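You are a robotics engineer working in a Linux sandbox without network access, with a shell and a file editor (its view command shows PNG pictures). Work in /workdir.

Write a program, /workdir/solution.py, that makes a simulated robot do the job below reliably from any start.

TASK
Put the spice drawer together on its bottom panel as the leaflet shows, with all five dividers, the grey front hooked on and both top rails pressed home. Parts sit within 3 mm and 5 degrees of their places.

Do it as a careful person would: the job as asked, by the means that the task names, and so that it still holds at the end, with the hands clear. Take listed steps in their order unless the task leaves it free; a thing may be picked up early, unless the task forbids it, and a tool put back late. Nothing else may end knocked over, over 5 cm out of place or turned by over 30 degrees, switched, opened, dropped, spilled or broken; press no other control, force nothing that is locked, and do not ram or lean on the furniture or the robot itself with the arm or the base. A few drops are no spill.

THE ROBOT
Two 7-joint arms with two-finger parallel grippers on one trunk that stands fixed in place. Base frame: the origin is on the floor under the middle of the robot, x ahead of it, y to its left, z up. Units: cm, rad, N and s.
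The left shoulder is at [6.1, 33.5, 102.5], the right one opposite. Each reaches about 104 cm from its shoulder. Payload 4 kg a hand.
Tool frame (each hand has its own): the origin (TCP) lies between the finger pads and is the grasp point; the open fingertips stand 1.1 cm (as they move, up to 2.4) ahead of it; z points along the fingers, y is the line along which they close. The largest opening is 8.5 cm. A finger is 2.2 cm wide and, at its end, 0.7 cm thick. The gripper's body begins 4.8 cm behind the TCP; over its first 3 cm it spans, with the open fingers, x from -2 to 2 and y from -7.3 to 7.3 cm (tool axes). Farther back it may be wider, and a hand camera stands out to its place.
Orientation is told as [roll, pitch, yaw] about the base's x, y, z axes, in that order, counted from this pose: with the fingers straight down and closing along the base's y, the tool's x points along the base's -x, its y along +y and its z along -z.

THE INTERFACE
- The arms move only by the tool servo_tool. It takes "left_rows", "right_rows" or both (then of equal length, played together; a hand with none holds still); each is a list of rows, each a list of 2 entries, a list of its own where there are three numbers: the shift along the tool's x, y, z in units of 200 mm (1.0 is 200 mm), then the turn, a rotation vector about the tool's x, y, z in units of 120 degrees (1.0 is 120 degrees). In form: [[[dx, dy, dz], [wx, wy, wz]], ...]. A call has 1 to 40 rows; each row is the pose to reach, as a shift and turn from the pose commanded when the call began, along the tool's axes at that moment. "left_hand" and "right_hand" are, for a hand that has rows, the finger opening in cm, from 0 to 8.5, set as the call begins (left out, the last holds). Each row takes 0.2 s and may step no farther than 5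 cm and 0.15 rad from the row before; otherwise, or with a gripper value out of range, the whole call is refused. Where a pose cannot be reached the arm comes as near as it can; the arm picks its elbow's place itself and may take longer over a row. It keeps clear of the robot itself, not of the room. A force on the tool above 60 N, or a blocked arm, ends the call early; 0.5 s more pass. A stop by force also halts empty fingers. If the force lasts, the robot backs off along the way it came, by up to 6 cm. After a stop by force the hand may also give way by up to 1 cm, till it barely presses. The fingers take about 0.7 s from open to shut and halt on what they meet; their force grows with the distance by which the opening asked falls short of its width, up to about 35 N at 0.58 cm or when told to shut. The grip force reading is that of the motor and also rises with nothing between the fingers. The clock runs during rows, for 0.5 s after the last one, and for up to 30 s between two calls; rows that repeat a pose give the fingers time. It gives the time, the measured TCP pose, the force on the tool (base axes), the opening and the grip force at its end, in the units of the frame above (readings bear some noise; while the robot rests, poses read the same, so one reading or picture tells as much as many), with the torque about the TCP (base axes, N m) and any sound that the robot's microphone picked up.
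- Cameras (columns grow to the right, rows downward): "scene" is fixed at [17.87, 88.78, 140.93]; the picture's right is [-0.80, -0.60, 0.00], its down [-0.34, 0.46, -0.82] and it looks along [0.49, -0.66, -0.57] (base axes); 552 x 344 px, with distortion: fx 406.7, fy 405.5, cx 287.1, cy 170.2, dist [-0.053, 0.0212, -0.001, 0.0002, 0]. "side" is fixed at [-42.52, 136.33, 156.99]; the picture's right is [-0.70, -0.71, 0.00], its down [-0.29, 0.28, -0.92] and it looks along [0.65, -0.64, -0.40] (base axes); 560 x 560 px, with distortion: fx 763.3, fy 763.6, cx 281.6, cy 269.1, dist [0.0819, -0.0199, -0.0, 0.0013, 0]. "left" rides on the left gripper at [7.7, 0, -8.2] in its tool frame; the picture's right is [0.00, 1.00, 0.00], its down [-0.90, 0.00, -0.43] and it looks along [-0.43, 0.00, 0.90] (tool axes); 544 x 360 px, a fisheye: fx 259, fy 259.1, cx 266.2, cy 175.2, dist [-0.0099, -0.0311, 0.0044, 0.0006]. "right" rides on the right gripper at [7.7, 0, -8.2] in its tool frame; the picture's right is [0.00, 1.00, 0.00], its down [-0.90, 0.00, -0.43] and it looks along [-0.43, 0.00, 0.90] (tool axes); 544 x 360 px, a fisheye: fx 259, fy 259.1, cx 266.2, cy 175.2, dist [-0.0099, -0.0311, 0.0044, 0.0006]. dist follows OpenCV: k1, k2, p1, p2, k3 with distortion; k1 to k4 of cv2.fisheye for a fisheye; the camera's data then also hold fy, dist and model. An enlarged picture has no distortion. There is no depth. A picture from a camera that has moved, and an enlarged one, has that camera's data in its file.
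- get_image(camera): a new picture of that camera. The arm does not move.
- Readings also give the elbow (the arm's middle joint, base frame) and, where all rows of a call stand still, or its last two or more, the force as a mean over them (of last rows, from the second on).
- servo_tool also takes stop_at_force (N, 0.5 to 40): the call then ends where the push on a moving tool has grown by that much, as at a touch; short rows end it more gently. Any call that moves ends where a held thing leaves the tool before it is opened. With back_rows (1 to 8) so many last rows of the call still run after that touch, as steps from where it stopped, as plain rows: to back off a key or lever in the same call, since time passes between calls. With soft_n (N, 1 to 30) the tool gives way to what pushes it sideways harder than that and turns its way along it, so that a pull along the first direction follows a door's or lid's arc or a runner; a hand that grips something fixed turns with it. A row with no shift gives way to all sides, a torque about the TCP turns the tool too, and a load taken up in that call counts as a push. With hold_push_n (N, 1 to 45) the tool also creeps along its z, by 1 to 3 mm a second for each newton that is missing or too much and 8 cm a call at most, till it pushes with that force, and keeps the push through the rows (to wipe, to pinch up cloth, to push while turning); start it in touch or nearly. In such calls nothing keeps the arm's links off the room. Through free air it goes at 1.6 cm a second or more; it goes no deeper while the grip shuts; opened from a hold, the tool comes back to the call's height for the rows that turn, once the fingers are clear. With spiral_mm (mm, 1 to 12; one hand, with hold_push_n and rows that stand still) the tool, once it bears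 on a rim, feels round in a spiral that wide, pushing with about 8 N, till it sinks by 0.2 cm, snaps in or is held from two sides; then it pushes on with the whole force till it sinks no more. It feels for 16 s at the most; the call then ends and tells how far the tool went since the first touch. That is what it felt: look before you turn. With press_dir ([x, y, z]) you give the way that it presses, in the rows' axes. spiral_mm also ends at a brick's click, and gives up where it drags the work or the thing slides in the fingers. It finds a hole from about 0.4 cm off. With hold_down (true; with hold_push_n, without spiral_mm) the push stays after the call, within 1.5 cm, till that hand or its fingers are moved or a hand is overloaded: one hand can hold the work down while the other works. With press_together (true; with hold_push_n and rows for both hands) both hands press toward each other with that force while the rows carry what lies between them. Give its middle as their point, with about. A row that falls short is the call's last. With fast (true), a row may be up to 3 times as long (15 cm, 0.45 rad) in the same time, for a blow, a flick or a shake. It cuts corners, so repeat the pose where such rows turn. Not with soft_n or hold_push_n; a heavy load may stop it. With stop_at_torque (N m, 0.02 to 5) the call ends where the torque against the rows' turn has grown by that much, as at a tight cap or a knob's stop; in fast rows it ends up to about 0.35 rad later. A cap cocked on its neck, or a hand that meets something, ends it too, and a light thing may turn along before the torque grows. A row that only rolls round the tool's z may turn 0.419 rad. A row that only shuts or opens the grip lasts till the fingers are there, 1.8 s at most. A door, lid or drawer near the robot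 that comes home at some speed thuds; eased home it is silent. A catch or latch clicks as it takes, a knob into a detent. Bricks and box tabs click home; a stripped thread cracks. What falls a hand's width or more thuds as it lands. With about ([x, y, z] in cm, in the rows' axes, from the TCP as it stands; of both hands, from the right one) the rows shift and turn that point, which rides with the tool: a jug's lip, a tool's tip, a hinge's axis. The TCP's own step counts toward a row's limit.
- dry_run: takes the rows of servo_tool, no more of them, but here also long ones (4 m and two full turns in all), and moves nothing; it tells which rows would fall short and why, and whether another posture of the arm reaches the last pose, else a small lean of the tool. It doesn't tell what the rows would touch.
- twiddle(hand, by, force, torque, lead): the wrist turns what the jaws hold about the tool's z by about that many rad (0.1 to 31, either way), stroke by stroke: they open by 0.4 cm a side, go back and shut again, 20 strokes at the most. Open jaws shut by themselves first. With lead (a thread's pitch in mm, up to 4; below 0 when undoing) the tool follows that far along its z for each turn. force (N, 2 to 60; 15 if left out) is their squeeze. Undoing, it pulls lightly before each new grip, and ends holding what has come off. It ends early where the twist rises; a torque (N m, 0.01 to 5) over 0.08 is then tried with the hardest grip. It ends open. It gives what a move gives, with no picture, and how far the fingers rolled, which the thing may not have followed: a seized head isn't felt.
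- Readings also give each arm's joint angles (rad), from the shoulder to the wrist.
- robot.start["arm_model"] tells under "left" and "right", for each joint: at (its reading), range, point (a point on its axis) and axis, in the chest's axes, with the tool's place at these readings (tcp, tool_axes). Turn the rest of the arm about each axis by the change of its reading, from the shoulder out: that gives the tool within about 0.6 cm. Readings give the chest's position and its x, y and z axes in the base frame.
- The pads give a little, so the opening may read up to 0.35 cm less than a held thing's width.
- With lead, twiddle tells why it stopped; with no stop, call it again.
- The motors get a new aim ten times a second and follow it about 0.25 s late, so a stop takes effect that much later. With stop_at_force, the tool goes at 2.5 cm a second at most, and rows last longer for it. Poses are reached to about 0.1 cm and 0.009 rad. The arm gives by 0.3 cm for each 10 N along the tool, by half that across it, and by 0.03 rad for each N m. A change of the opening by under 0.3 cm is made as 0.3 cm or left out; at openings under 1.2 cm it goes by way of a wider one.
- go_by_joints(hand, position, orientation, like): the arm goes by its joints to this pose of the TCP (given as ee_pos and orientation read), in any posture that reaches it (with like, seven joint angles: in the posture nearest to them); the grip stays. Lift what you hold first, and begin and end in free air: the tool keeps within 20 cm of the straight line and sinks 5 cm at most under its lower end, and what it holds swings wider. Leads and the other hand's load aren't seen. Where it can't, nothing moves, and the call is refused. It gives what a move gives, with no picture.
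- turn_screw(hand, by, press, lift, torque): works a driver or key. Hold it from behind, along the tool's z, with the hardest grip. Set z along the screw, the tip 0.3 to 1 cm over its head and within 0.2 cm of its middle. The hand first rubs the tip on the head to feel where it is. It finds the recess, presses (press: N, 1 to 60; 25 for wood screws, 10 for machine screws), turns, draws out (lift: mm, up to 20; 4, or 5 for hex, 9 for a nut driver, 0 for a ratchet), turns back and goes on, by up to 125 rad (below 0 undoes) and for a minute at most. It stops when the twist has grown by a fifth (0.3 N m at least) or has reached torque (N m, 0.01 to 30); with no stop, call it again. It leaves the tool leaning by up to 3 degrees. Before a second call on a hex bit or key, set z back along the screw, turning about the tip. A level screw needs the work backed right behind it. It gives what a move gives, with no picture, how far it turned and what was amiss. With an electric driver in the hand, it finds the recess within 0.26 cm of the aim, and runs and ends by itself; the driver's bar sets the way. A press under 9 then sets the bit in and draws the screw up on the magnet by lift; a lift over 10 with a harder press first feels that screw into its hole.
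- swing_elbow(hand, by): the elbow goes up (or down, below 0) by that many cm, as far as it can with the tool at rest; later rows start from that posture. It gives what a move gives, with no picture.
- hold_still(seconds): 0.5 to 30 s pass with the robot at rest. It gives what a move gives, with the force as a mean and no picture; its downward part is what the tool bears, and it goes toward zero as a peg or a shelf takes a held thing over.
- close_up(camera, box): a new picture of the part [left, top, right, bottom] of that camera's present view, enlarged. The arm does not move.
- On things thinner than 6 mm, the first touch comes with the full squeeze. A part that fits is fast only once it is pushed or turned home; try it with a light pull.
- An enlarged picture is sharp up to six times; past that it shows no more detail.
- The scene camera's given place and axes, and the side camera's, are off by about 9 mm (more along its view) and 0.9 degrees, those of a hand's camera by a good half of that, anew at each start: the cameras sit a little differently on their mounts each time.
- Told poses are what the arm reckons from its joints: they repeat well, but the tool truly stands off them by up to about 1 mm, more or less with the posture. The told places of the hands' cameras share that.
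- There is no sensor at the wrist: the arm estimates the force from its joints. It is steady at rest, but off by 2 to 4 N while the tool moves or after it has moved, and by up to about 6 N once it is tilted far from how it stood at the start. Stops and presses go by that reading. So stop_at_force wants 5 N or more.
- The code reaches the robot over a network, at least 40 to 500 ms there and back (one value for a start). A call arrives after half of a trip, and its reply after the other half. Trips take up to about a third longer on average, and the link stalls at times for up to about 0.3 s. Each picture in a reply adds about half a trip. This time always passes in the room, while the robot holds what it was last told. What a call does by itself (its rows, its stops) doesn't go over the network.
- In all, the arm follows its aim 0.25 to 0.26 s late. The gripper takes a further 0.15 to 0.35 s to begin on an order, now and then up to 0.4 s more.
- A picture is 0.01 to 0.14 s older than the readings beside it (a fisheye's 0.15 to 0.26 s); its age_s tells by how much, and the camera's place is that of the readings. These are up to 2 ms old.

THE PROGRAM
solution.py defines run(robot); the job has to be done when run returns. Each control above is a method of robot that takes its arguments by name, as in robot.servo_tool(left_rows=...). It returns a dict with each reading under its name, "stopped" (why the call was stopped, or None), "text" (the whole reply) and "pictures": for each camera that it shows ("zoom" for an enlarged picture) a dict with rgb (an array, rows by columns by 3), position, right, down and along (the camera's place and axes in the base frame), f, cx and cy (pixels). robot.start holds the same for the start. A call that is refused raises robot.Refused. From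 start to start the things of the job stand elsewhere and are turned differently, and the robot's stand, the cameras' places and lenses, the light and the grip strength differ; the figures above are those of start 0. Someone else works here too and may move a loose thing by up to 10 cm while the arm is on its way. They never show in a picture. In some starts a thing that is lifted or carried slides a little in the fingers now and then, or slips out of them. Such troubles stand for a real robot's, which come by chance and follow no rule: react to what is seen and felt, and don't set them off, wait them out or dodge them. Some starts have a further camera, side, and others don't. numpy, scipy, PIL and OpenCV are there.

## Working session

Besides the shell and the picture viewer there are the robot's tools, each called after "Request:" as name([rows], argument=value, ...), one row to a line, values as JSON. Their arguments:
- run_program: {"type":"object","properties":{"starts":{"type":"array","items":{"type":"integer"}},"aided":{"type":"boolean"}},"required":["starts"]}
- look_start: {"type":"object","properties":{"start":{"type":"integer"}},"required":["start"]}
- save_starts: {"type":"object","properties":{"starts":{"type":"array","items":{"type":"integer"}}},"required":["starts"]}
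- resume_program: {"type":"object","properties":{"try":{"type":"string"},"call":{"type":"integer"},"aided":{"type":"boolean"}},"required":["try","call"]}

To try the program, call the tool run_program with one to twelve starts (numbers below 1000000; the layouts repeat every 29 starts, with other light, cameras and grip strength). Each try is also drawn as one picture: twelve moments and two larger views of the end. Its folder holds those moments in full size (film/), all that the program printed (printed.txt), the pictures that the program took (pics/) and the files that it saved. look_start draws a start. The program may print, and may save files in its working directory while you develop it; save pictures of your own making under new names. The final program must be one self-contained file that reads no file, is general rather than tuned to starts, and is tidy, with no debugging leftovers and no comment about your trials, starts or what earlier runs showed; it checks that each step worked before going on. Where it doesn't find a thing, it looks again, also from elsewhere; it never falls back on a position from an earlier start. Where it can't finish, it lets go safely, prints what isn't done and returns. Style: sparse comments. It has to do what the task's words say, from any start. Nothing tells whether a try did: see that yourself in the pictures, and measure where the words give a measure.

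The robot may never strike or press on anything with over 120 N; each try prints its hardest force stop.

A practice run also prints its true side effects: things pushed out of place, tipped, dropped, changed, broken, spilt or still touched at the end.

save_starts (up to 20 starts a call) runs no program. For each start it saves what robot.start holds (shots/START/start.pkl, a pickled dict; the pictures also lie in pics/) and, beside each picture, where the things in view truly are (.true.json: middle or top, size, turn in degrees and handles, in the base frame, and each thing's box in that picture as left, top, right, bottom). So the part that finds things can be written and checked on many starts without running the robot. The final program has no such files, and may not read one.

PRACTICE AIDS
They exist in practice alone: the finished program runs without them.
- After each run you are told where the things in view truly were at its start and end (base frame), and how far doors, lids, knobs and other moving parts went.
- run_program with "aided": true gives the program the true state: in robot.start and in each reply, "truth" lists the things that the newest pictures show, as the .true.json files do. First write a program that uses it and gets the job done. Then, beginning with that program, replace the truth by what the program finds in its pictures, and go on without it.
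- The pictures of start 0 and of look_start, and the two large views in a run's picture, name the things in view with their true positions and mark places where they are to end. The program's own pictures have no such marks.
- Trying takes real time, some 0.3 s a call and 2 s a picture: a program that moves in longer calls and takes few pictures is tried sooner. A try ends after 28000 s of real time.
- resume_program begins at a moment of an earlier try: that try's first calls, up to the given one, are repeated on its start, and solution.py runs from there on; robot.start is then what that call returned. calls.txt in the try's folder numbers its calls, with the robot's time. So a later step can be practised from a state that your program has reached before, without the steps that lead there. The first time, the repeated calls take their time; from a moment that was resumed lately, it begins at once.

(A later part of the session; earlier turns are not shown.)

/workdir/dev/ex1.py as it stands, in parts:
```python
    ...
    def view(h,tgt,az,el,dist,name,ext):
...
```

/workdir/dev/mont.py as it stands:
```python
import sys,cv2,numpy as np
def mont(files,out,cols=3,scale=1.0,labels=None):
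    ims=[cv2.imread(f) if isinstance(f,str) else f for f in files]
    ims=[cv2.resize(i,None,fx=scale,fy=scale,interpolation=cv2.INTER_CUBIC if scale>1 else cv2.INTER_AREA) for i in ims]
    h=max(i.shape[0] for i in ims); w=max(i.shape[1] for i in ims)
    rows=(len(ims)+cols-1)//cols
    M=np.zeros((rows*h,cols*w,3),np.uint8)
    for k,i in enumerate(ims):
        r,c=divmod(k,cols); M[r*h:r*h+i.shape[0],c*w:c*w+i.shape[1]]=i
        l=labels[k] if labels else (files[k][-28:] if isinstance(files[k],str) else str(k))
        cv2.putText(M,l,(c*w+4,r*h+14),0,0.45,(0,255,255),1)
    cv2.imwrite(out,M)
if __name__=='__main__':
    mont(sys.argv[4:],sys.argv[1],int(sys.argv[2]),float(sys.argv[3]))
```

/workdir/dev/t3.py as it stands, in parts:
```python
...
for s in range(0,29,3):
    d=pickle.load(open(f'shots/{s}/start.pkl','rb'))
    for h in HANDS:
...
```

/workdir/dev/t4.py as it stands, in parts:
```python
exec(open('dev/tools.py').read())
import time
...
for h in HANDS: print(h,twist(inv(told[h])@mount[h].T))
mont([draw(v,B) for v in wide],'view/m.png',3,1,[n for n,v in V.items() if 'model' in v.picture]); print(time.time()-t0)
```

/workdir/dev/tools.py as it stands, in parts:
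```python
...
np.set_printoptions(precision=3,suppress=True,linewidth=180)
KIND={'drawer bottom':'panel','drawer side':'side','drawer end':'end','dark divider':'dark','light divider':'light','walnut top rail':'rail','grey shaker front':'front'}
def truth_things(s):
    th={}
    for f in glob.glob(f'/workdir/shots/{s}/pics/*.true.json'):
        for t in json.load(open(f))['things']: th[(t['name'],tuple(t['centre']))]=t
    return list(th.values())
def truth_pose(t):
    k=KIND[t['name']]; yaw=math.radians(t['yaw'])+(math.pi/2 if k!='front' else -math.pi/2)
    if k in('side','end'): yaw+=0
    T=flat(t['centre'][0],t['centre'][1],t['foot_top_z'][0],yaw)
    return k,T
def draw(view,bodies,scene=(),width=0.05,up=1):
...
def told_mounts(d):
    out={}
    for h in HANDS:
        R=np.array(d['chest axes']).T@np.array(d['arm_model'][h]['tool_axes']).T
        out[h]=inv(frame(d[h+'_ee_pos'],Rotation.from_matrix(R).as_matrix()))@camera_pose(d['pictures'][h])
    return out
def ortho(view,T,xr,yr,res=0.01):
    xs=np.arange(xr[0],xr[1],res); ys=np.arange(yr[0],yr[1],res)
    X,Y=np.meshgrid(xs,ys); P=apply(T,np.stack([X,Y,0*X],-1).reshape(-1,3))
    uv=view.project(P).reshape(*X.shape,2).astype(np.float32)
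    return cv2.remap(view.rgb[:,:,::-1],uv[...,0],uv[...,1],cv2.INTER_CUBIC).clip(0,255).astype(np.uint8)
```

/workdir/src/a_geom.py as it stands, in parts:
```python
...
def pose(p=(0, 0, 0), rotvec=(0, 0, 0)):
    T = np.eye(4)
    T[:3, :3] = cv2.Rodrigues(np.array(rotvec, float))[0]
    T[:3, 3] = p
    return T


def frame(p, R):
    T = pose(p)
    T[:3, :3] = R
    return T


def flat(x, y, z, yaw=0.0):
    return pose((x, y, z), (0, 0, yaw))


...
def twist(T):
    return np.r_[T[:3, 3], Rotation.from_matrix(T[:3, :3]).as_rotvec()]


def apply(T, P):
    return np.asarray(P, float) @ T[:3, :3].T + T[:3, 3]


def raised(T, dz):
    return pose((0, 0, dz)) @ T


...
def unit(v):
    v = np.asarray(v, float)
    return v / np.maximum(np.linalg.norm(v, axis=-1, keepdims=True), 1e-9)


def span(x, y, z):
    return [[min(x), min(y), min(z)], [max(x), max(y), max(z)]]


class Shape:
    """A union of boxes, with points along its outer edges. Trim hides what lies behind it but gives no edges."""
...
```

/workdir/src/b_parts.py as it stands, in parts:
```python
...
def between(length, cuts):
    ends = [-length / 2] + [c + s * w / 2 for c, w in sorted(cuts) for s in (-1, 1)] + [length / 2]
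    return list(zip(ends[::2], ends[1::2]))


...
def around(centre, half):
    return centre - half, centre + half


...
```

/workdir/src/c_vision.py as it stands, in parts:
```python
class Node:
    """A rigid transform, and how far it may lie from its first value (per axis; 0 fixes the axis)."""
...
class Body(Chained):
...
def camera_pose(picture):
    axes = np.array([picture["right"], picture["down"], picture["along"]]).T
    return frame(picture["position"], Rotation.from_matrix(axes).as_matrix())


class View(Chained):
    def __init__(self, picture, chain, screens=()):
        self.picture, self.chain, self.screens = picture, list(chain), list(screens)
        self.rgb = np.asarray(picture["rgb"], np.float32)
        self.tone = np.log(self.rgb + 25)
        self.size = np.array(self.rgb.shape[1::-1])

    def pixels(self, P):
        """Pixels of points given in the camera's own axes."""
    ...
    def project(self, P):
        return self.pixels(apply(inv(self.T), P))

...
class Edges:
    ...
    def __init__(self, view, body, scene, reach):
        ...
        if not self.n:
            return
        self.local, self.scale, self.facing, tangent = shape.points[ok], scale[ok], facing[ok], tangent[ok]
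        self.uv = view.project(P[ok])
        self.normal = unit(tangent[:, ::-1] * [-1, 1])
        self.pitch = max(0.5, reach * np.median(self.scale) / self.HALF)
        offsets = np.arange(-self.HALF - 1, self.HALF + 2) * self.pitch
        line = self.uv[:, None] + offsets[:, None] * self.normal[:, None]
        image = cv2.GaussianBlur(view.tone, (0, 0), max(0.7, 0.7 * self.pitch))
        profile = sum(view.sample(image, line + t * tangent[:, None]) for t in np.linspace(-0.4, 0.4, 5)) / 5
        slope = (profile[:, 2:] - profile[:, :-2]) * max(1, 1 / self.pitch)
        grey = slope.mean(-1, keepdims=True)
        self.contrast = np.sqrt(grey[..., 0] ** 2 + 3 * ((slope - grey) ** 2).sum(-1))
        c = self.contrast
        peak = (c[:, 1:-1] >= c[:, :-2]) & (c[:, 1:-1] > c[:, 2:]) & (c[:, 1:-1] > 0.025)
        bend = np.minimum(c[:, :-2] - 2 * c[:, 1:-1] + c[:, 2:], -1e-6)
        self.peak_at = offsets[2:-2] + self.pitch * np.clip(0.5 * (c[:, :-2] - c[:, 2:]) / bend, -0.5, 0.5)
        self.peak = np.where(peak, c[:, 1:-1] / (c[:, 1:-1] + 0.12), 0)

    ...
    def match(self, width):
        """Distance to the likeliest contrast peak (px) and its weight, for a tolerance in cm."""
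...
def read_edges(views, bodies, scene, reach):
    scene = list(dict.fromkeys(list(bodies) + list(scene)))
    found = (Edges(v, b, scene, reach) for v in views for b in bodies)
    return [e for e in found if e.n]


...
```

```bash
cd /workdir; cat > dev/geomfit.py <<'E'
exec(open('dev/tools.py').read())
PAR=dict(pt=1.2,pl=12.5,pw=12.0,tx=8.5,ty=11.35,tl=1.1,tw=0.28,th=2.4,
 sl=25,st=1.3,sh=5.6,sg=5.25,sgw=.73,sex=10.8,sew=1.33,sd=0.4,
 el=22.1,et=1.2,eh=5.6,eg=3.6,egw=.73,ed=.4,
 dl=21.3,dt=.6,dh=5,dg=5.25,dgw=.73,dc=2.5,
 ll=22.1,lt=.6,lh=5,lg=3.6,lgw=.73,lc=2.5, rl=25,rt=1.3,rh=1.3,
 fl=25.7,ft=1.7,fh=8.8,hx=7.4,hw=.9,hy=2.6,hz=7.0,ht=.2,hb=5.2,hty=.2)
def shapes(P):
    g=type('G',(),P)
    def gr(L,T,H,gs,d): return [span((-L/2,L/2),(-T/2,T/2-d),(0,H))]+[span(x,(T/2-d,T/2),(0,H)) for x in between(L,gs)]
    def sl(L,T,ss,w,whole,cut): return [span((-L/2,L/2),(-T/2,T/2),whole)]+[span(x,(-T/2,T/2),cut) for x in between(L,[(c,w) for c in ss])]
    y=g.ft/2
    return dict(panel=Shape([span((-g.pl,g.pl),(-g.pw,g.pw),(0,g.pt))]+[span(around(a*g.tx,g.tl),around(b*g.ty,g.tw),(g.pt,g.th)) for a in SIGNS for b in SIGNS]),
     side=Shape(gr(g.sl,g.st,g.sh,[(x*g.sg,g.sgw) for x in(-1,0,1)]+[(s*g.sex,g.sew) for s in SIGNS],g.sd),[span(around(s*8,.35),(-.3,.3),(5.6,6.4)) for s in SIGNS]),
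     end=Shape(gr(g.el,g.et,g.eh,[(s*g.eg,g.egw) for s in SIGNS],g.ed)),
     dark=Shape(sl(g.dl,g.dt,[-g.dg,0,g.dg],g.dgw,(0,g.dc),(g.dc,g.dh))),
     light=Shape(sl(g.ll,g.lt,[-g.lg,g.lg],g.lgw,(g.lc,g.lh),(0,g.lc))),
     rail=Shape([span(around(0,g.rl/2),around(0,g.rt/2),(0,g.rh))]),
     front=Shape([span(around(0,g.fl/2),(-y,y),(0,g.fh))]+[b for s in SIGNS for b in(span(around(s*g.hx,g.hw),(y,y+g.hy),(g.hz-g.ht,g.hz)),span(around(s*g.hx,g.hw),(y+g.hy-g.hty,y+g.hy),(g.hb,g.hz-g.ht)))]))
def grip_shape(w):
    tip=2.4-1.3*(w/8.5)**2
    return Shape([],[b for s in SIGNS for b in (span((-1.25,1.25),(s*(w/2-.1),s*(w/2+1.3)),(-5,tip+.15)),span((-2.1,2.1),(s*(w/2-.1),s*(w/2+3.3)),(-9,tip-3.9)))]+[span((-3.9,3.9),(-4.4,4.4),(-15,-6.2))])
if __name__=='__main__':
    S=1; d=pickle.load(open(f'shots/{S}/start.pkl','rb')); told=told_mounts(d)
    log=pickle.load(open('runs/009_start1/log.pkl','rb'))
    mount={h:Node(told[h],[.5,.5,.5,.01,.01,.01]) for h in HANDS}
    V={}; arm={}; G=grip_shape(8.5)
    for name,h,ps,pic,_ in log:
        base=name if 'model' in pic else name.rsplit('_',1)[0]
        if base not in arm: arm[base]=Node(camera_pose(pic)@inv(told[h]),[.03]*3+[.0007]*3)
        V[name]=View(pic,[arm[base],mount[h]],[Body(G,[arm[base]])])
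    SH=shapes(PAR); B=[]
    for t in truth_things(S):
        if t['name'] in KIND:
            k,T=truth_pose(t)
            if k in('side','end'): T=T@flat(0,0,0,math.pi)
            if k=='front': T=T@pose((0,-0.2,0))
            B.append(Body(SH[k],[Node(T,[.05,.05,.03,.001,.001,.006] if k!='front' else [1,1,.03,.001,.001,.006])],k))
    wide=[v for n,v in V.items() if 'model' in v.picture]; zoom=[v for n,v in V.items() if 'model' not in v.picture]
    fit(wide,[b for b in B if b.kind=='panel'],B,(0.6,0.4,0.2,0.1))
    fit(wide,B,B,(0.3,0.2,0.1))
    def rep():
        for h in HANDS: print(h,twist(inv(told[h])@mount[h].T))
    rep()
    keys=list(PAR); P0=dict(PAR)
    for width in (0.2,0.15,0.1,0.1,0.05,0.05,0.03,0.03,0.02):
        fit(zoom,B,B,(width,))
        SH=shapes(PAR); dP={k:{} for k in SH}
        for i,key in enumerate(keys):
            S2=shapes({**PAR,key:PAR[key]+2e-4})
            for k in SH:
                if S2[k].points.shape==SH[k].points.shape:
                    dd=(S2[k].points-SH[k].points)/2e-4
                    if np.abs(dd).max()>1e-3: dP[k][i]=dd
                else: print('count',key,k)
        H=np.eye(len(keys))*25; g=np.zeros(len(keys))
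        for e in read_edges(zoom,B,B,3.5*width):
            m,w=e.match(width); T=e.body.T; J=np.zeros((e.n,len(keys)))
            for i,dd in dP[e.body.kind].items():
                J[:,i]=((e.view.project(apply(T,e.local+0.01*dd[e.index]))-e.uv)*e.normal).sum(1)/0.01
            H+=J.T@(J*w[:,None]); g+=J.T@(w*m)
        st=np.linalg.solve(H,g)
        for k,s in zip(keys,st): PAR[k]+=s
        SH=shapes(PAR)
        for b in B: b.shape=SH[b.kind]
    print(' '.join(f'{k}={v:.3f}' for k,v in PAR.items())); rep()
    for b in B: print(b.kind,b.T[:3,3],np.degrees(Rotation.from_matrix(b.T[:3,:3]).as_euler('xyz')))
    print(np.std([twist(inv(a.prior)@a.T) for a in arm.values()],axis=0)*[10,10,10,1e3,1e3,1e3])
    names=['pan1_0','pan2_1','brd0_0','brd2_0','fro1_0','fro3_1','div0_0','rdiv2_0','rail1']
    mont([draw(V[n],B,width=0.02) for n in names],'view/m.png',3,1,names)
    pickle.dump((PAR,[(b.kind,b.T) for b in B],{n:v.T for n,v in V.items()}),open('dev/geo.pkl','wb'))
E
time python3 dev/geomfit.py
```

```text
left [-0.27   0.288 -0.375  0.007  0.001  0.007]
right [ 0.415 -0.264  0.917 -0.    -0.003  0.001]
pt=1.163 pl=12.496 pw=11.996 tx=8.123 ty=11.365 tl=1.087 tw=0.275 th=2.321 sl=24.930 st=1.296 sh=5.593 sg=5.398 sgw=0.668 sex=10.891 sew=1.270 sd=0.395 el=22.073 et=1.192 eh=5.565 eg=3.602 egw=0.673 ed=0.391 dl=21.285 dt=0.582 dh=4.974 dg=5.401 dgw=0.680 dc=2.430 ll=22.080 lt=0.600 lh=4.959 lg=3.598 lgw=0.687 lc=2.536 rl=24.919 rt=1.269 rh=1.227 fl=25.639 ft=1.769 fh=8.749 hx=7.224 hw=0.899 hy=2.543 hz=6.785 ht=0.000 hb=5.200 hty=0.255
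left [-0.314  0.244 -0.365  0.007  0.     0.007]
right [ 0.348 -0.351  0.953 -0.001 -0.002  0.001]
panel [64.206 19.594 73.98 ] [-0.014  0.025 -9.859]
side [61.573 53.153 74.777] [   0.014   -0.027 -177.25 ]
end [61.781 48.809 74.812] [-0.015  0.016  2.763]
dark [64.326 -2.611 74.795] [0.005 0.002 1.306]
side [61.995 44.467 74.784] [0.016 0.015 2.765]
end [62.2   40.126 74.812] [   0.03    -0.035 -177.252]
dark [ 64.49  -10.014  74.795] [0.008 0.018 1.312]
light [64.24   1.096 74.808] [0.064 0.001 1.281]
light [64.4   -6.313 74.818] [ 0.017 -0.007  1.306]
light [ 64.569 -13.721  74.804] [-0.043  0.018  1.302]
front [63.261 63.701 73.994] [0.037 0.033 2.618]
rail [ 60.538 -18.928  74.017] [0.004 0.017 1.727]
rail [ 62.44  -28.225  74.031] [  0.002   0.014 -25.503]
[0.286 0.222 0.266 0.362 0.421 0.312]
real	0m31.437s
user	0m35.045s
sys	0m0.726s
```

View /workdir/view/m.png

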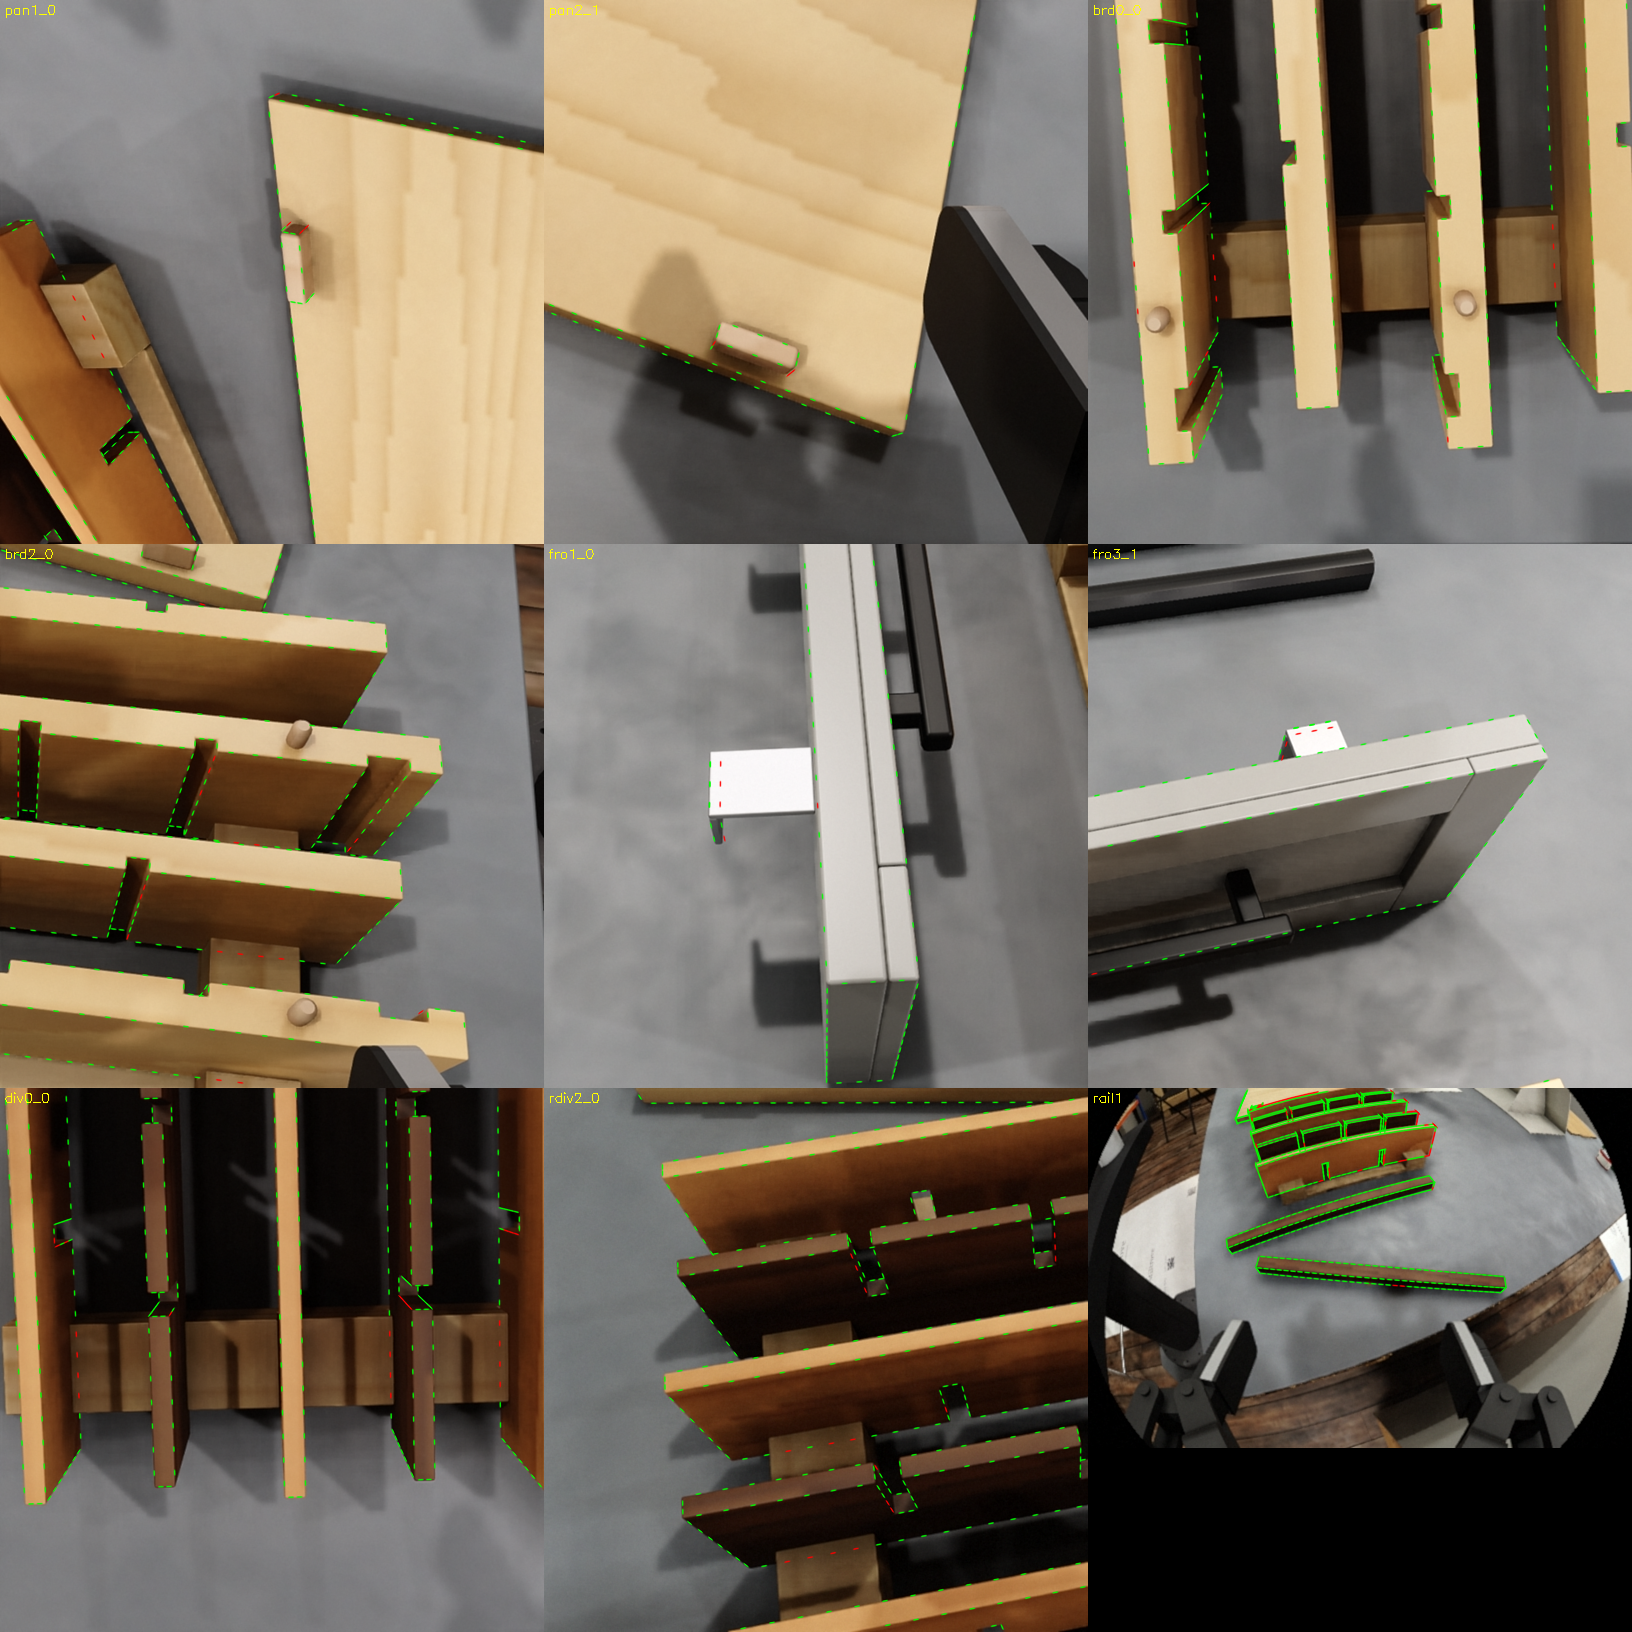

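```bash
cd /workdir; cat > dev/t5.py <<'E'
exec(open('dev/tools.py').read())
ims=[];labs=[]
for s in (0,24,11,13,20,26,27,23):
    d=pickle.load(open(f'shots/{s}/start.pkl','rb'))
    v=View(d['pictures']['scene'],[Node(camera_pose(d['pictures']['scene']))])
    im=ortho(v,flat(0,0,74),(30,115),(-50,100),0.22)
    for x in range(30,115,10):
        cv2.line(im,(int((x-30)/.22),0),(int((x-30)/.22),700),(0,255,255),1); cv2.putText(im,str(x),(int((x-30)/.22)+2,30),0,0.4,(0,255,255))
    ims.append(im[::-1][::-1]); labs.append(str(s))
mont(ims,'view/m.png',4,1,labs)
for s in range(29):
    th=truth_things(s)
    print(s,[(t['centre'],t['size'],t['yaw']) for t in th if 'leaflet' in t['name']],[t['centre'][:2] for t in th if t['name']=='drawer bottom'],{t['name'] for t in th}-set(KIND)-{'divider rack','board rack'})
E
python3 dev/t5.py
```

```text
0 [] [[71.1, 12.6]] set()
1 [] [[64.2, 19.6]] {'maple clamping caul'}
2 [] [[65.0, 9.3]] {'maple clamping caul'}
3 [] [[66.7, 29.0]] {'maple clamping caul'}
4 [] [[65.0, 12.8]] set()
5 [] [[58.3, 15.2]] set()
6 [] [[66.5, 14.5]] set()
7 [] [[63.1, 23.0]] {'maple clamping caul'}
8 [([86.1, 10.7, 87.3], [42.0, 19.3, 26.5], -91.0)] [[58.8, 17.1]] {'drawer leaflet'}
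9 [([93.7, 23.3, 87.3], [42.0, 19.3, 26.5], -86.0)] [[60.1, 27.1]] {'drawer leaflet'}
10 [] [[68.0, 14.1]] set()
11 [] [[72.7, 14.9]] set()
12 [] [[67.8, 17.0]] set()
13 [] [[72.0, 19.4]] {'maple clamping caul'}
14 [] [[65.9, 15.0]] {'maple clamping caul'}
15 [] [[67.8, 13.3]] {'maple clamping caul'}
16 [] [[66.7, 22.2]] {'maple clamping caul'}
17 [] [[65.5, 14.7]] {'maple clamping caul'}
18 [] [[70.8, 24.9]] set()
19 [] [[66.8, 23.3]] set()
20 [([87.0, 2.8, 87.3], [42.0, 19.3, 26.5], -85.0)] [[58.9, 8.2]] {'drawer leaflet'}
21 [([88.2, 11.5, 87.3], [42.0, 19.3, 26.5], -90.0)] [[55.2, 13.9]] {'drawer leaflet'}
22 [] [[61.1, 17.8]] {'maple clamping caul'}
23 [] [[69.6, 34.0]] set()
24 [] [[74.1, 14.6]] set()
25 [] [[67.7, 9.7]] set()
26 [([86.2, 25.9, 87.3], [42.0, 19.3, 26.5], -82.0)] [[57.9, 29.8]] {'drawer leaflet'}
27 [] [[68.2, 20.8]] set()
28 [] [[68.6, 32.2]] set()
```

View /workdir/view/m.png

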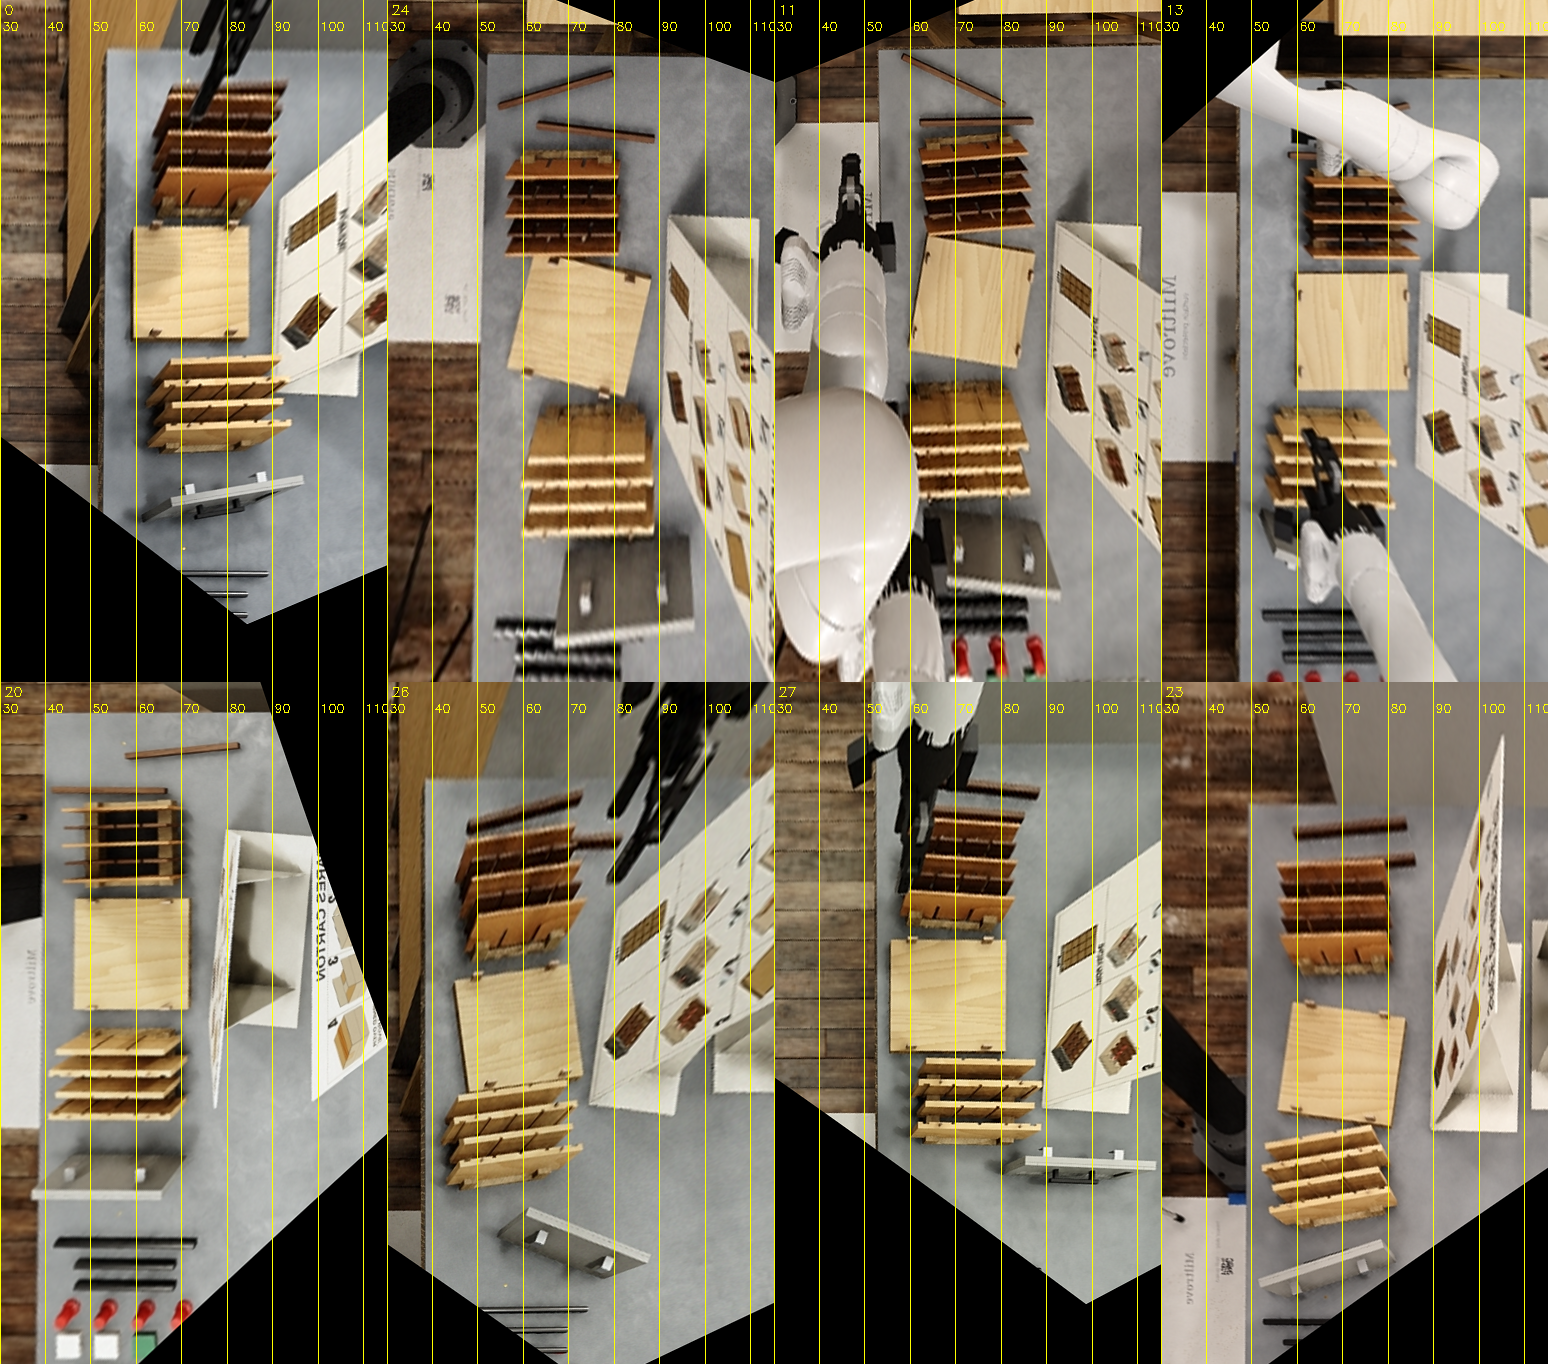

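```bash
cd /workdir; cat > src/b_parts.py <<'E'


# Each part's axes: x along it, z up, origin in the middle of its underside. Grooves and hooks face +y.
SIGNS = (-1, 1)
PANEL_TOP, WALL = 1.2, 5.6
SIDE_Y, END_X, FRONT_X = 11.35, 10.9, 13.45
DARK_Y, LIGHT_X = (-3.6, 3.6), (-5.4, 0.0, 5.4)
PEG_X, HOOK_X = 8.125, 7.2
GROOVE = 0.4


def around(centre, half):
    return centre - half, centre + half


def between(length, cuts):
    ends = [-length / 2] + [c + s * w / 2 for c, w in sorted(cuts) for s in SIGNS] + [length / 2]
    return list(zip(ends[::2], ends[1::2]))


def grooved(length, thick, grooves):
    t = thick / 2
    return [span(around(0, length / 2), (-t, t - GROOVE), (0, WALL))] + [
        span(x, (t - GROOVE, t), (0, WALL)) for x in between(length, grooves)]


def slotted(length, slots, whole, cut):
    return [span(around(0, length / 2), (-0.3, 0.3), whole)] + [
        span(x, (-0.3, 0.3), cut) for x in between(length, [(c, 0.7) for c in slots])]


SHAPES = {
    "panel": Shape([span((-12.5, 12.5), (-12, 12), (0, PANEL_TOP))] + [
        span(around(a * PEG_X, 1.09), around(b * SIDE_Y, 0.28), (PANEL_TOP, 2.36)) for a in SIGNS for b in SIGNS]),
    "side": Shape(grooved(24.96, 1.3, [(x, 0.7) for x in LIGHT_X] + [(s * END_X, 1.3) for s in SIGNS]),
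                  [span(around(s * PEG_X, 0.3), (-0.3, 0.3), (WALL, 6.4)) for s in SIGNS]),
    "end": Shape(grooved(22.1, 1.2, [(y, 0.7) for y in DARK_Y])),
    "dark": Shape(slotted(21.3, LIGHT_X, (0, 2.45), (2.45, 5))),
    "light": Shape(slotted(22.1, DARK_Y, (2.55, 5), (0, 2.55))),
    "rail": Shape([span((-12.48, 12.48), (-0.64, 0.64), (0, 1.27))]),
    "front": Shape([span((-12.83, 12.83), (-0.89, 0.89), (0, 8.77))] + [
        box for s in SIGNS for box in (span(around(s * HOOK_X, 0.9), (0.89, 3.44), (6.55, 6.8)),
                                       span(around(s * HOOK_X, 0.9), (3.19, 3.44), (5.2, 6.55)))],
                   [span((-5.2, 5.2), (-3.1, -2.2), (3.9, 4.9))]),
}
HEIGHT = {"side": WALL, "end": WALL, "dark": 5.0, "light": 5.0, "rail": 1.27, "front": 8.77}
THICK = {"side": 1.3, "end": 1.2, "dark": 0.6, "light": 0.6, "rail": 1.3, "front": 1.8}


def fingertip(opening):
    return 2.38 - 1.28 * (opening / 8.5) ** 2.2


def gripper_shape(opening, whole=False):
    w, tip = opening / 2, fingertip(opening)
    boxes = [span((-3.9, 3.9), (-4.4, 4.4), (-15, -6.6))]
    for s in SIGNS:
        boxes += [span((-1.2, 1.2), (s * w, s * (w + 0.9)), (tip - 2, tip)),
                  span((-1.2, 1.2), (s * w, s * (w + 1.5)), (tip - 4.2, tip - 2)),
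                  span((-2, 2), (s * w, s * max(w + 3.1, 4.8)), (-8, tip - 4.2))]
    if whole:
        boxes += [span((3.9, 10.5), (-3, 3), (-13, -7)), span((-4.7, 4.7), (-4.7, 4.7), (-36, -15))]
    return Shape([], boxes)
E
python3 - <<'E'
s=open('/workdir/src/c_vision.py').read()
s=s.replace("""        self.tone = np.log(self.rgb + 25)
""","")
s=s.replace("image = cv2.GaussianBlur(view.tone,","image = cv2.GaussianBlur(view.rgb,")
s=s.replace("""        slope = (profile[:, 2:] - profile[:, :-2]) * max(1, 1 / self.pitch)
        grey = slope.mean(-1, keepdims=True)
        self.contrast = np.sqrt(grey[..., 0] ** 2 + 3 * ((slope - grey) ** 2).sum(-1))
        c = self.contrast
        peak = (c[:, 1:-1] >= c[:, :-2]) & (c[:, 1:-1] > c[:, 2:]) & (c[:, 1:-1] > 0.025)
""","""        slope = (profile[:, 2:] - profile[:, :-2]) * max(1, 1 / self.pitch)
        grey = slope.mean(-1, keepdims=True)
        c = np.sqrt(grey[..., 0] ** 2 + 3 * ((slope - grey) ** 2).sum(-1))
        contrast = c[:, 1:-1] / (profile[:, 2:-2].mean(-1) + 25)
        peak = (c[:, 1:-1] >= c[:, :-2]) & (c[:, 1:-1] > c[:, 2:]) & (contrast > 0.025)
""")
s=s.replace("np.where(peak, c[:, 1:-1] / (c[:, 1:-1] + 0.12), 0)","np.where(peak, contrast / (contrast + 0.12), 0)")
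open('/workdir/src/c_vision.py','w').write(s)
s=open('/workdir/dev/geomfit.py').read()
s=s.replace("tx=8.5","tx=8.125").replace("sg=5.25","sg=5.4").replace("dg=5.25","dg=5.4").replace("sex=10.8","sex=10.9").replace("hx=7.4","hx=7.2").replace("hz=7.0,ht=.2,hb=5.2,hty=.2","hz=6.8,ht=.31,hb=5.4,hty=.25").replace("ft=1.7","ft=1.8")
open('/workdir/dev/geomfit.py','w').write(s)
E
python3 dev/geomfit.py | head -4
cat > src/d_arms.py <<'E'


class Trouble(Exception):
    pass


class Kinematics:
    def __init__(self, model, chest):
        self.rest, self.limits = np.array(model["at"]), np.array(model["range"])
        self.points, self.axes = apply(chest, model["point"]), unit(model["axis"]) @ chest[:3, :3].T
        self.tool = chest @ frame(model["tcp"], Rotation.from_matrix(np.array(model["tool_axes"]).T).as_matrix())
        self.skew = np.array([np.cross(np.eye(3), a) for a in self.axes])
        self.skew2 = self.skew @ self.skew
        self.shoulder = np.r_[self.points[0, :2], self.points[1, 2]]
        self.wrist = apply(inv(self.tool), self.points[5])

    def forward(self, q):
        """The tool's pose, and each joint's point and axis."""
        d = (q - self.rest)[:, None, None]
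        turns = np.eye(3) + np.sin(d) * self.skew + (1 - np.cos(d)) * self.skew2
        R, t, points, axes = np.eye(3), np.zeros(3), np.empty((7, 3)), np.empty((7, 3))
        for i in range(7):
            points[i], axes[i] = R @ self.points[i] + t, R @ self.axes[i]
            R = R @ turns[i]
            t = points[i] - R @ self.points[i]
        return frame(t, R) @ self.tool, points, axes

    def stretch(self, T):
        return np.linalg.norm(apply(T, self.wrist) - self.shoulder)

    def solve(self, T, q, settle=0, margin=0.15):
        """Joint angles for T near q, or None. The first settle steps also bring the elbow up."""
        for k in range(settle + 25):
            now, points, axes = self.forward(q)
            error = np.r_[(T[:3, 3] - now[:3, 3]) / 30, cv2.Rodrigues(T[:3, :3] @ now[:3, :3].T)[0].ravel()]
            if k >= settle and np.linalg.norm(error) < 1e-3:
                return q
            J = np.r_[np.cross(axes, now[:3, 3] - points).T / 30, axes.T]
            back = J.T @ np.linalg.inv(J @ J.T + 1e-3 * np.eye(6))
            step = back @ error
            if k < settle:
                step[2] -= 0.7 * q[2]
                step -= back @ (J @ step - error)
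            q = np.clip(q + step * min(1, 0.5 / (np.abs(step).max() + 1e-9)),
                        self.limits[:, 0] + margin, self.limits[:, 1] - margin)
        return None

    def posture(self, T):
        """Elbow-up joint angles for T, or None."""
        if not 30 < self.stretch(T) < MAX_STRETCH:
            return None
        way = apply(T, self.wrist) - self.shoulder
        q = np.array([math.atan2(way[1], way[0]) * np.sign(self.axes[0, 2]), 0.7, 0, 1.3, 0, 0.9, 0])
        spin = inv(self.forward(q)[0]) @ T
        turn = math.atan2(spin[1, 0] - spin[0, 1], spin[0, 0] + spin[1, 1]) * (self.axes[6] @ self.tool[:3, 2])
        for wrist in (turn, turn - math.copysign(2 * math.pi, turn)):
            q[6] = np.clip(wrist, -2.8, 2.8)
            found = self.solve(T, q, settle=10)
            if found is not None:
                return found
        return None

    def skeleton(self, q):
        """Points along the arm and the hand, and the radius that holds the robot's body about each."""
        T, points, _ = self.forward(q)
        knots = [points[1], points[3], points[5], apply(T, (0, 0, -7))]
        line = [a + (b - a) * t for a, b in zip(knots, knots[1:]) for t in np.linspace(0, 1, 7)]
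        hand = apply(T, [(7.7, 0, -10), (0, 4, -3), (0, -4, -3), (0, 0, 0)])
        return np.r_[line, hand], np.r_[[6.0] * 21, 4.0, 3.5, 3.5, 3.0]


MAX_STRETCH, EASY_STRETCH = 72.3, 69.0


def blend(A, B, t):
    d = twist(inv(A) @ B)
    return A @ pose(t * d[:3], t * d[3:])


def densify(start, poses, pace, turn=0.13):
    rows = []
    for T in poses:
        d = twist(inv(start) @ T)
        n = max(1, math.ceil(max(np.linalg.norm(d[:3]) / pace, np.linalg.norm(d[3:]) / turn)))
        rows += [blend(start, T, k / n) for k in range(1, n + 1)]
        start = T
    return rows


class Arm:
    def __init__(self, robot, hand, readings):
        self.robot, self.hand, self.readings = robot, hand, readings
        start = robot.start
        chest = frame(start["chest position"], np.array(start["chest axes"]).T)
        self.kin = Kinematics(start["arm_model"][hand], chest)
        self.lens = View(start["pictures"][hand], [])
        self.told_mount = inv(frame(self.T[:3, 3], self.kin.tool[:3, :3])) @ camera_pose(start["pictures"][hand])
        self.mount = Node(self.told_mount, (0.5, 0.5, 0.5, 0.01, 0.01, 0.01))
        self.aim = self.T
        self.other = None

    def read(self, name):
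        return np.array(self.readings[f"{self.hand}_{name}"], float)

    @property
    def T(self):
        return frame(self.read("ee_pos"), Rotation.from_euler("xyz", self.read("orientation")).as_matrix() @ DOWN)

    @property
    def q(self):
        return self.read("joint angles")

    @property
    def opening(self):
        return float(self.read("grip_width"))

    def take(self, reply):
        self.readings.update(reply)
        return reply

    def play(self, rows, grip=None, **options):
        """Plays poses as servo rows. Returns why the arm stopped or fell short, or None."""
        while rows:
            steps = [twist(inv(self.aim) @ T) for T in rows[:40]]
            n = next((i for i, d in enumerate(steps) if np.linalg.norm(d[3:]) > 2.8), len(steps))
            call = {self.hand + "_rows": [[list(d[:3] / 20), list(d[3:] * 1.5 / math.pi)] for d in steps[:n]]}
            if grip is not None:
                call[self.hand + "_hand"], grip = float(grip), None
            reply = self.take(self.robot.servo_tool(**call, **options))
            self.aim, rows = rows[n - 1], rows[n:]
            short = [line for line in reply["text"].splitlines() if line.startswith(self.hand + " hand")]
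            if reply["stopped"] or short or "hold_push_n" in options:
                self.aim = self.T
            if reply["stopped"] or short:
                return reply["stopped"] or short[0]
        return None

    def move(self, *poses, grip=None, pace=4.0, **options):
        return self.play(densify(self.aim, poses, pace), grip, **options)

    def go(self, *poses, grip=None, pace=4.0):
        """Moves through free air, and makes sure that the tool got there."""
        for _ in range(3):
            why = self.move(*poses, grip=grip, pace=pace)
            miss = twist(inv(self.T) @ poses[-1])
            if np.linalg.norm(miss[:3]) < 0.12 and np.linalg.norm(miss[3:]) < 0.012:
                self.aim = blend(self.aim, self.T, 0.15)
                return
            if why and (np.linalg.norm(miss[:3]) > 2 or np.linalg.norm(miss[3:]) > 0.1):
                break
            self.aim, poses = self.T, poses[-1:]
        if np.linalg.norm(miss[:3]) > 0.3 or np.linalg.norm(miss[3:]) > 0.03:
            raise Trouble(f"the {self.hand} arm did not arrive ({why})")

    def grip(self, opening):
        self.play([self.aim] * 5, opening)

    def jump(self, T, q):
        angles = Rotation.from_matrix(T[:3, :3] @ DOWN).as_euler("xyz")
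        try:
            self.take(self.robot.go_by_joints(hand=self.hand, position=T[:3, 3].tolist(),
                                              orientation=angles.tolist(), like=q.tolist()))
        except self.robot.Refused as refusal:
            raise Trouble(f"the {self.hand} arm found no way ({refusal})")
        self.aim = self.T

    def drawn_in(self, T, limit=EASY_STRETCH):
        """T, shifted level toward the shoulder until the arm reaches it with ease."""
        way = apply(T, self.kin.wrist) - self.kin.shoulder
        excess = np.linalg.norm(way[:2]) - math.sqrt(max(limit**2 - way[2] ** 2, 400))
        return pose(np.r_[-max(excess, 0) * unit(way[:2]), 0]) @ T

    def follows(self, rows):
        """The postures along the rows, if the arm can follow them from where it stands."""
        q, postures = self.q, []
        for T in rows:
            q = self.kin.solve(T, q, settle=1, margin=0.08)
            if q is None:
                return None
            postures.append(q)
        return postures

    def swing(self, A, B, long_way):
        """Poses from A to B; the tool's lean changes evenly while it turns about the vertical one way or the other."""
        spin = B[:3, :3] @ A[:3, :3].T
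        yaw = math.atan2(spin[1, 0] - spin[0, 1], spin[0, 0] + spin[1, 1])
        yaw -= math.copysign(2 * math.pi, yaw) * long_way
        unturned = frame(B[:3, 3], flat(0, 0, 0, -yaw)[:3, :3] @ B[:3, :3])
        n = 2 + int(abs(yaw) / 0.4 + np.linalg.norm(B[:3, 3] - A[:3, 3]) / 12)
        poses = [blend(A, unturned, k / n) for k in range(1, n + 1)]
        return [self.drawn_in(frame(T[:3, 3], flat(0, 0, 0, yaw * k / n)[:3, :3] @ T[:3, :3]))
                for k, T in enumerate(poses, 1)]

    def travel(self, before, after, grip=None):
        """Goes through the poses before, across in free air, and through the poses after."""
        A = before[-1] if before else self.aim
        goal = self.kin.posture(after[-1])
        for long_way in (False, True):
            poses = list(before) + self.swing(A, after[0], long_way) + list(after)
            postures = self.follows(densify(self.aim, poses, 8, 0.3))
            if postures and (goal is None or np.abs(postures[-1] - goal).max() < 1.5):
                return self.go(*poses, grip=grip)
        q = self.kin.posture(raised(after[0], 5))
        if q is None:
            raise Trouble(f"the {self.hand} arm can't reach there")
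        self.go(*before, self.drawn_in(raised(A, 5)), grip=grip)
        self.jump(raised(after[0], 5), q)
        self.go(*after)

    def look(self, points=None, sigma=(0,) * 6):
        """A view from the hand's camera: the whole picture, or an enlargement of the part that holds the points."""
        if points is None:
            picture = self.robot.get_image(camera=self.hand)["pictures"][self.hand]
        else:
            uv = self.lens.pixels(apply(inv(self.T @ self.mount.T), points))
            low = np.clip(uv.min(0) - 6, 0, self.lens.size - 50)
            high = np.clip(uv.max(0) + 6, low + 50, self.lens.size)
            picture = self.robot.close_up(camera=self.hand, box=[int(v) for v in (*low, *high)])["pictures"]["zoom"]
        tool = Node(camera_pose(picture) @ inv(self.told_mount), sigma)
        return View(picture, [tool, self.mount], [
            Body(gripper_shape(self.opening), [tool]),
            Body(gripper_shape(self.other.opening, whole=True), [Node(self.other.T)])])


def clearance(a, b):
    """The least gap between two skeletons."""
    return (np.linalg.norm(a[0][:, None] - b[0], axis=-1) - a[1][:, None] - b[1]).min()
E
```

```text
left [-0.273  0.285 -0.394  0.006  0.001  0.007]
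right [ 0.419 -0.274  0.91  -0.001 -0.003  0.001]
pt=1.165 pl=12.491 pw=11.991 tx=8.103 ty=11.362 tl=1.066 tw=0.271 th=2.337 sl=24.966 st=1.285 sh=5.598 sg=5.402 sgw=0.684 sex=10.901 sew=1.283 sd=0.400 el=22.101 et=1.181 eh=5.561 eg=3.603 egw=0.684 ed=0.393 dl=21.307 dt=0.574 dh=4.987 dg=5.401 dgw=0.689 dc=2.444 ll=22.102 lt=0.589 lh=4.959 lg=3.599 lgw=0.691 lc=2.535 rl=24.936 rt=1.251 rh=1.245 fl=25.658 ft=1.762 fh=8.730 hx=7.239 hw=0.912 hy=2.548 hz=6.759 ht=-0.000 hb=5.400 hty=0.267
left [-0.317  0.252 -0.372  0.007  0.001  0.007]
```

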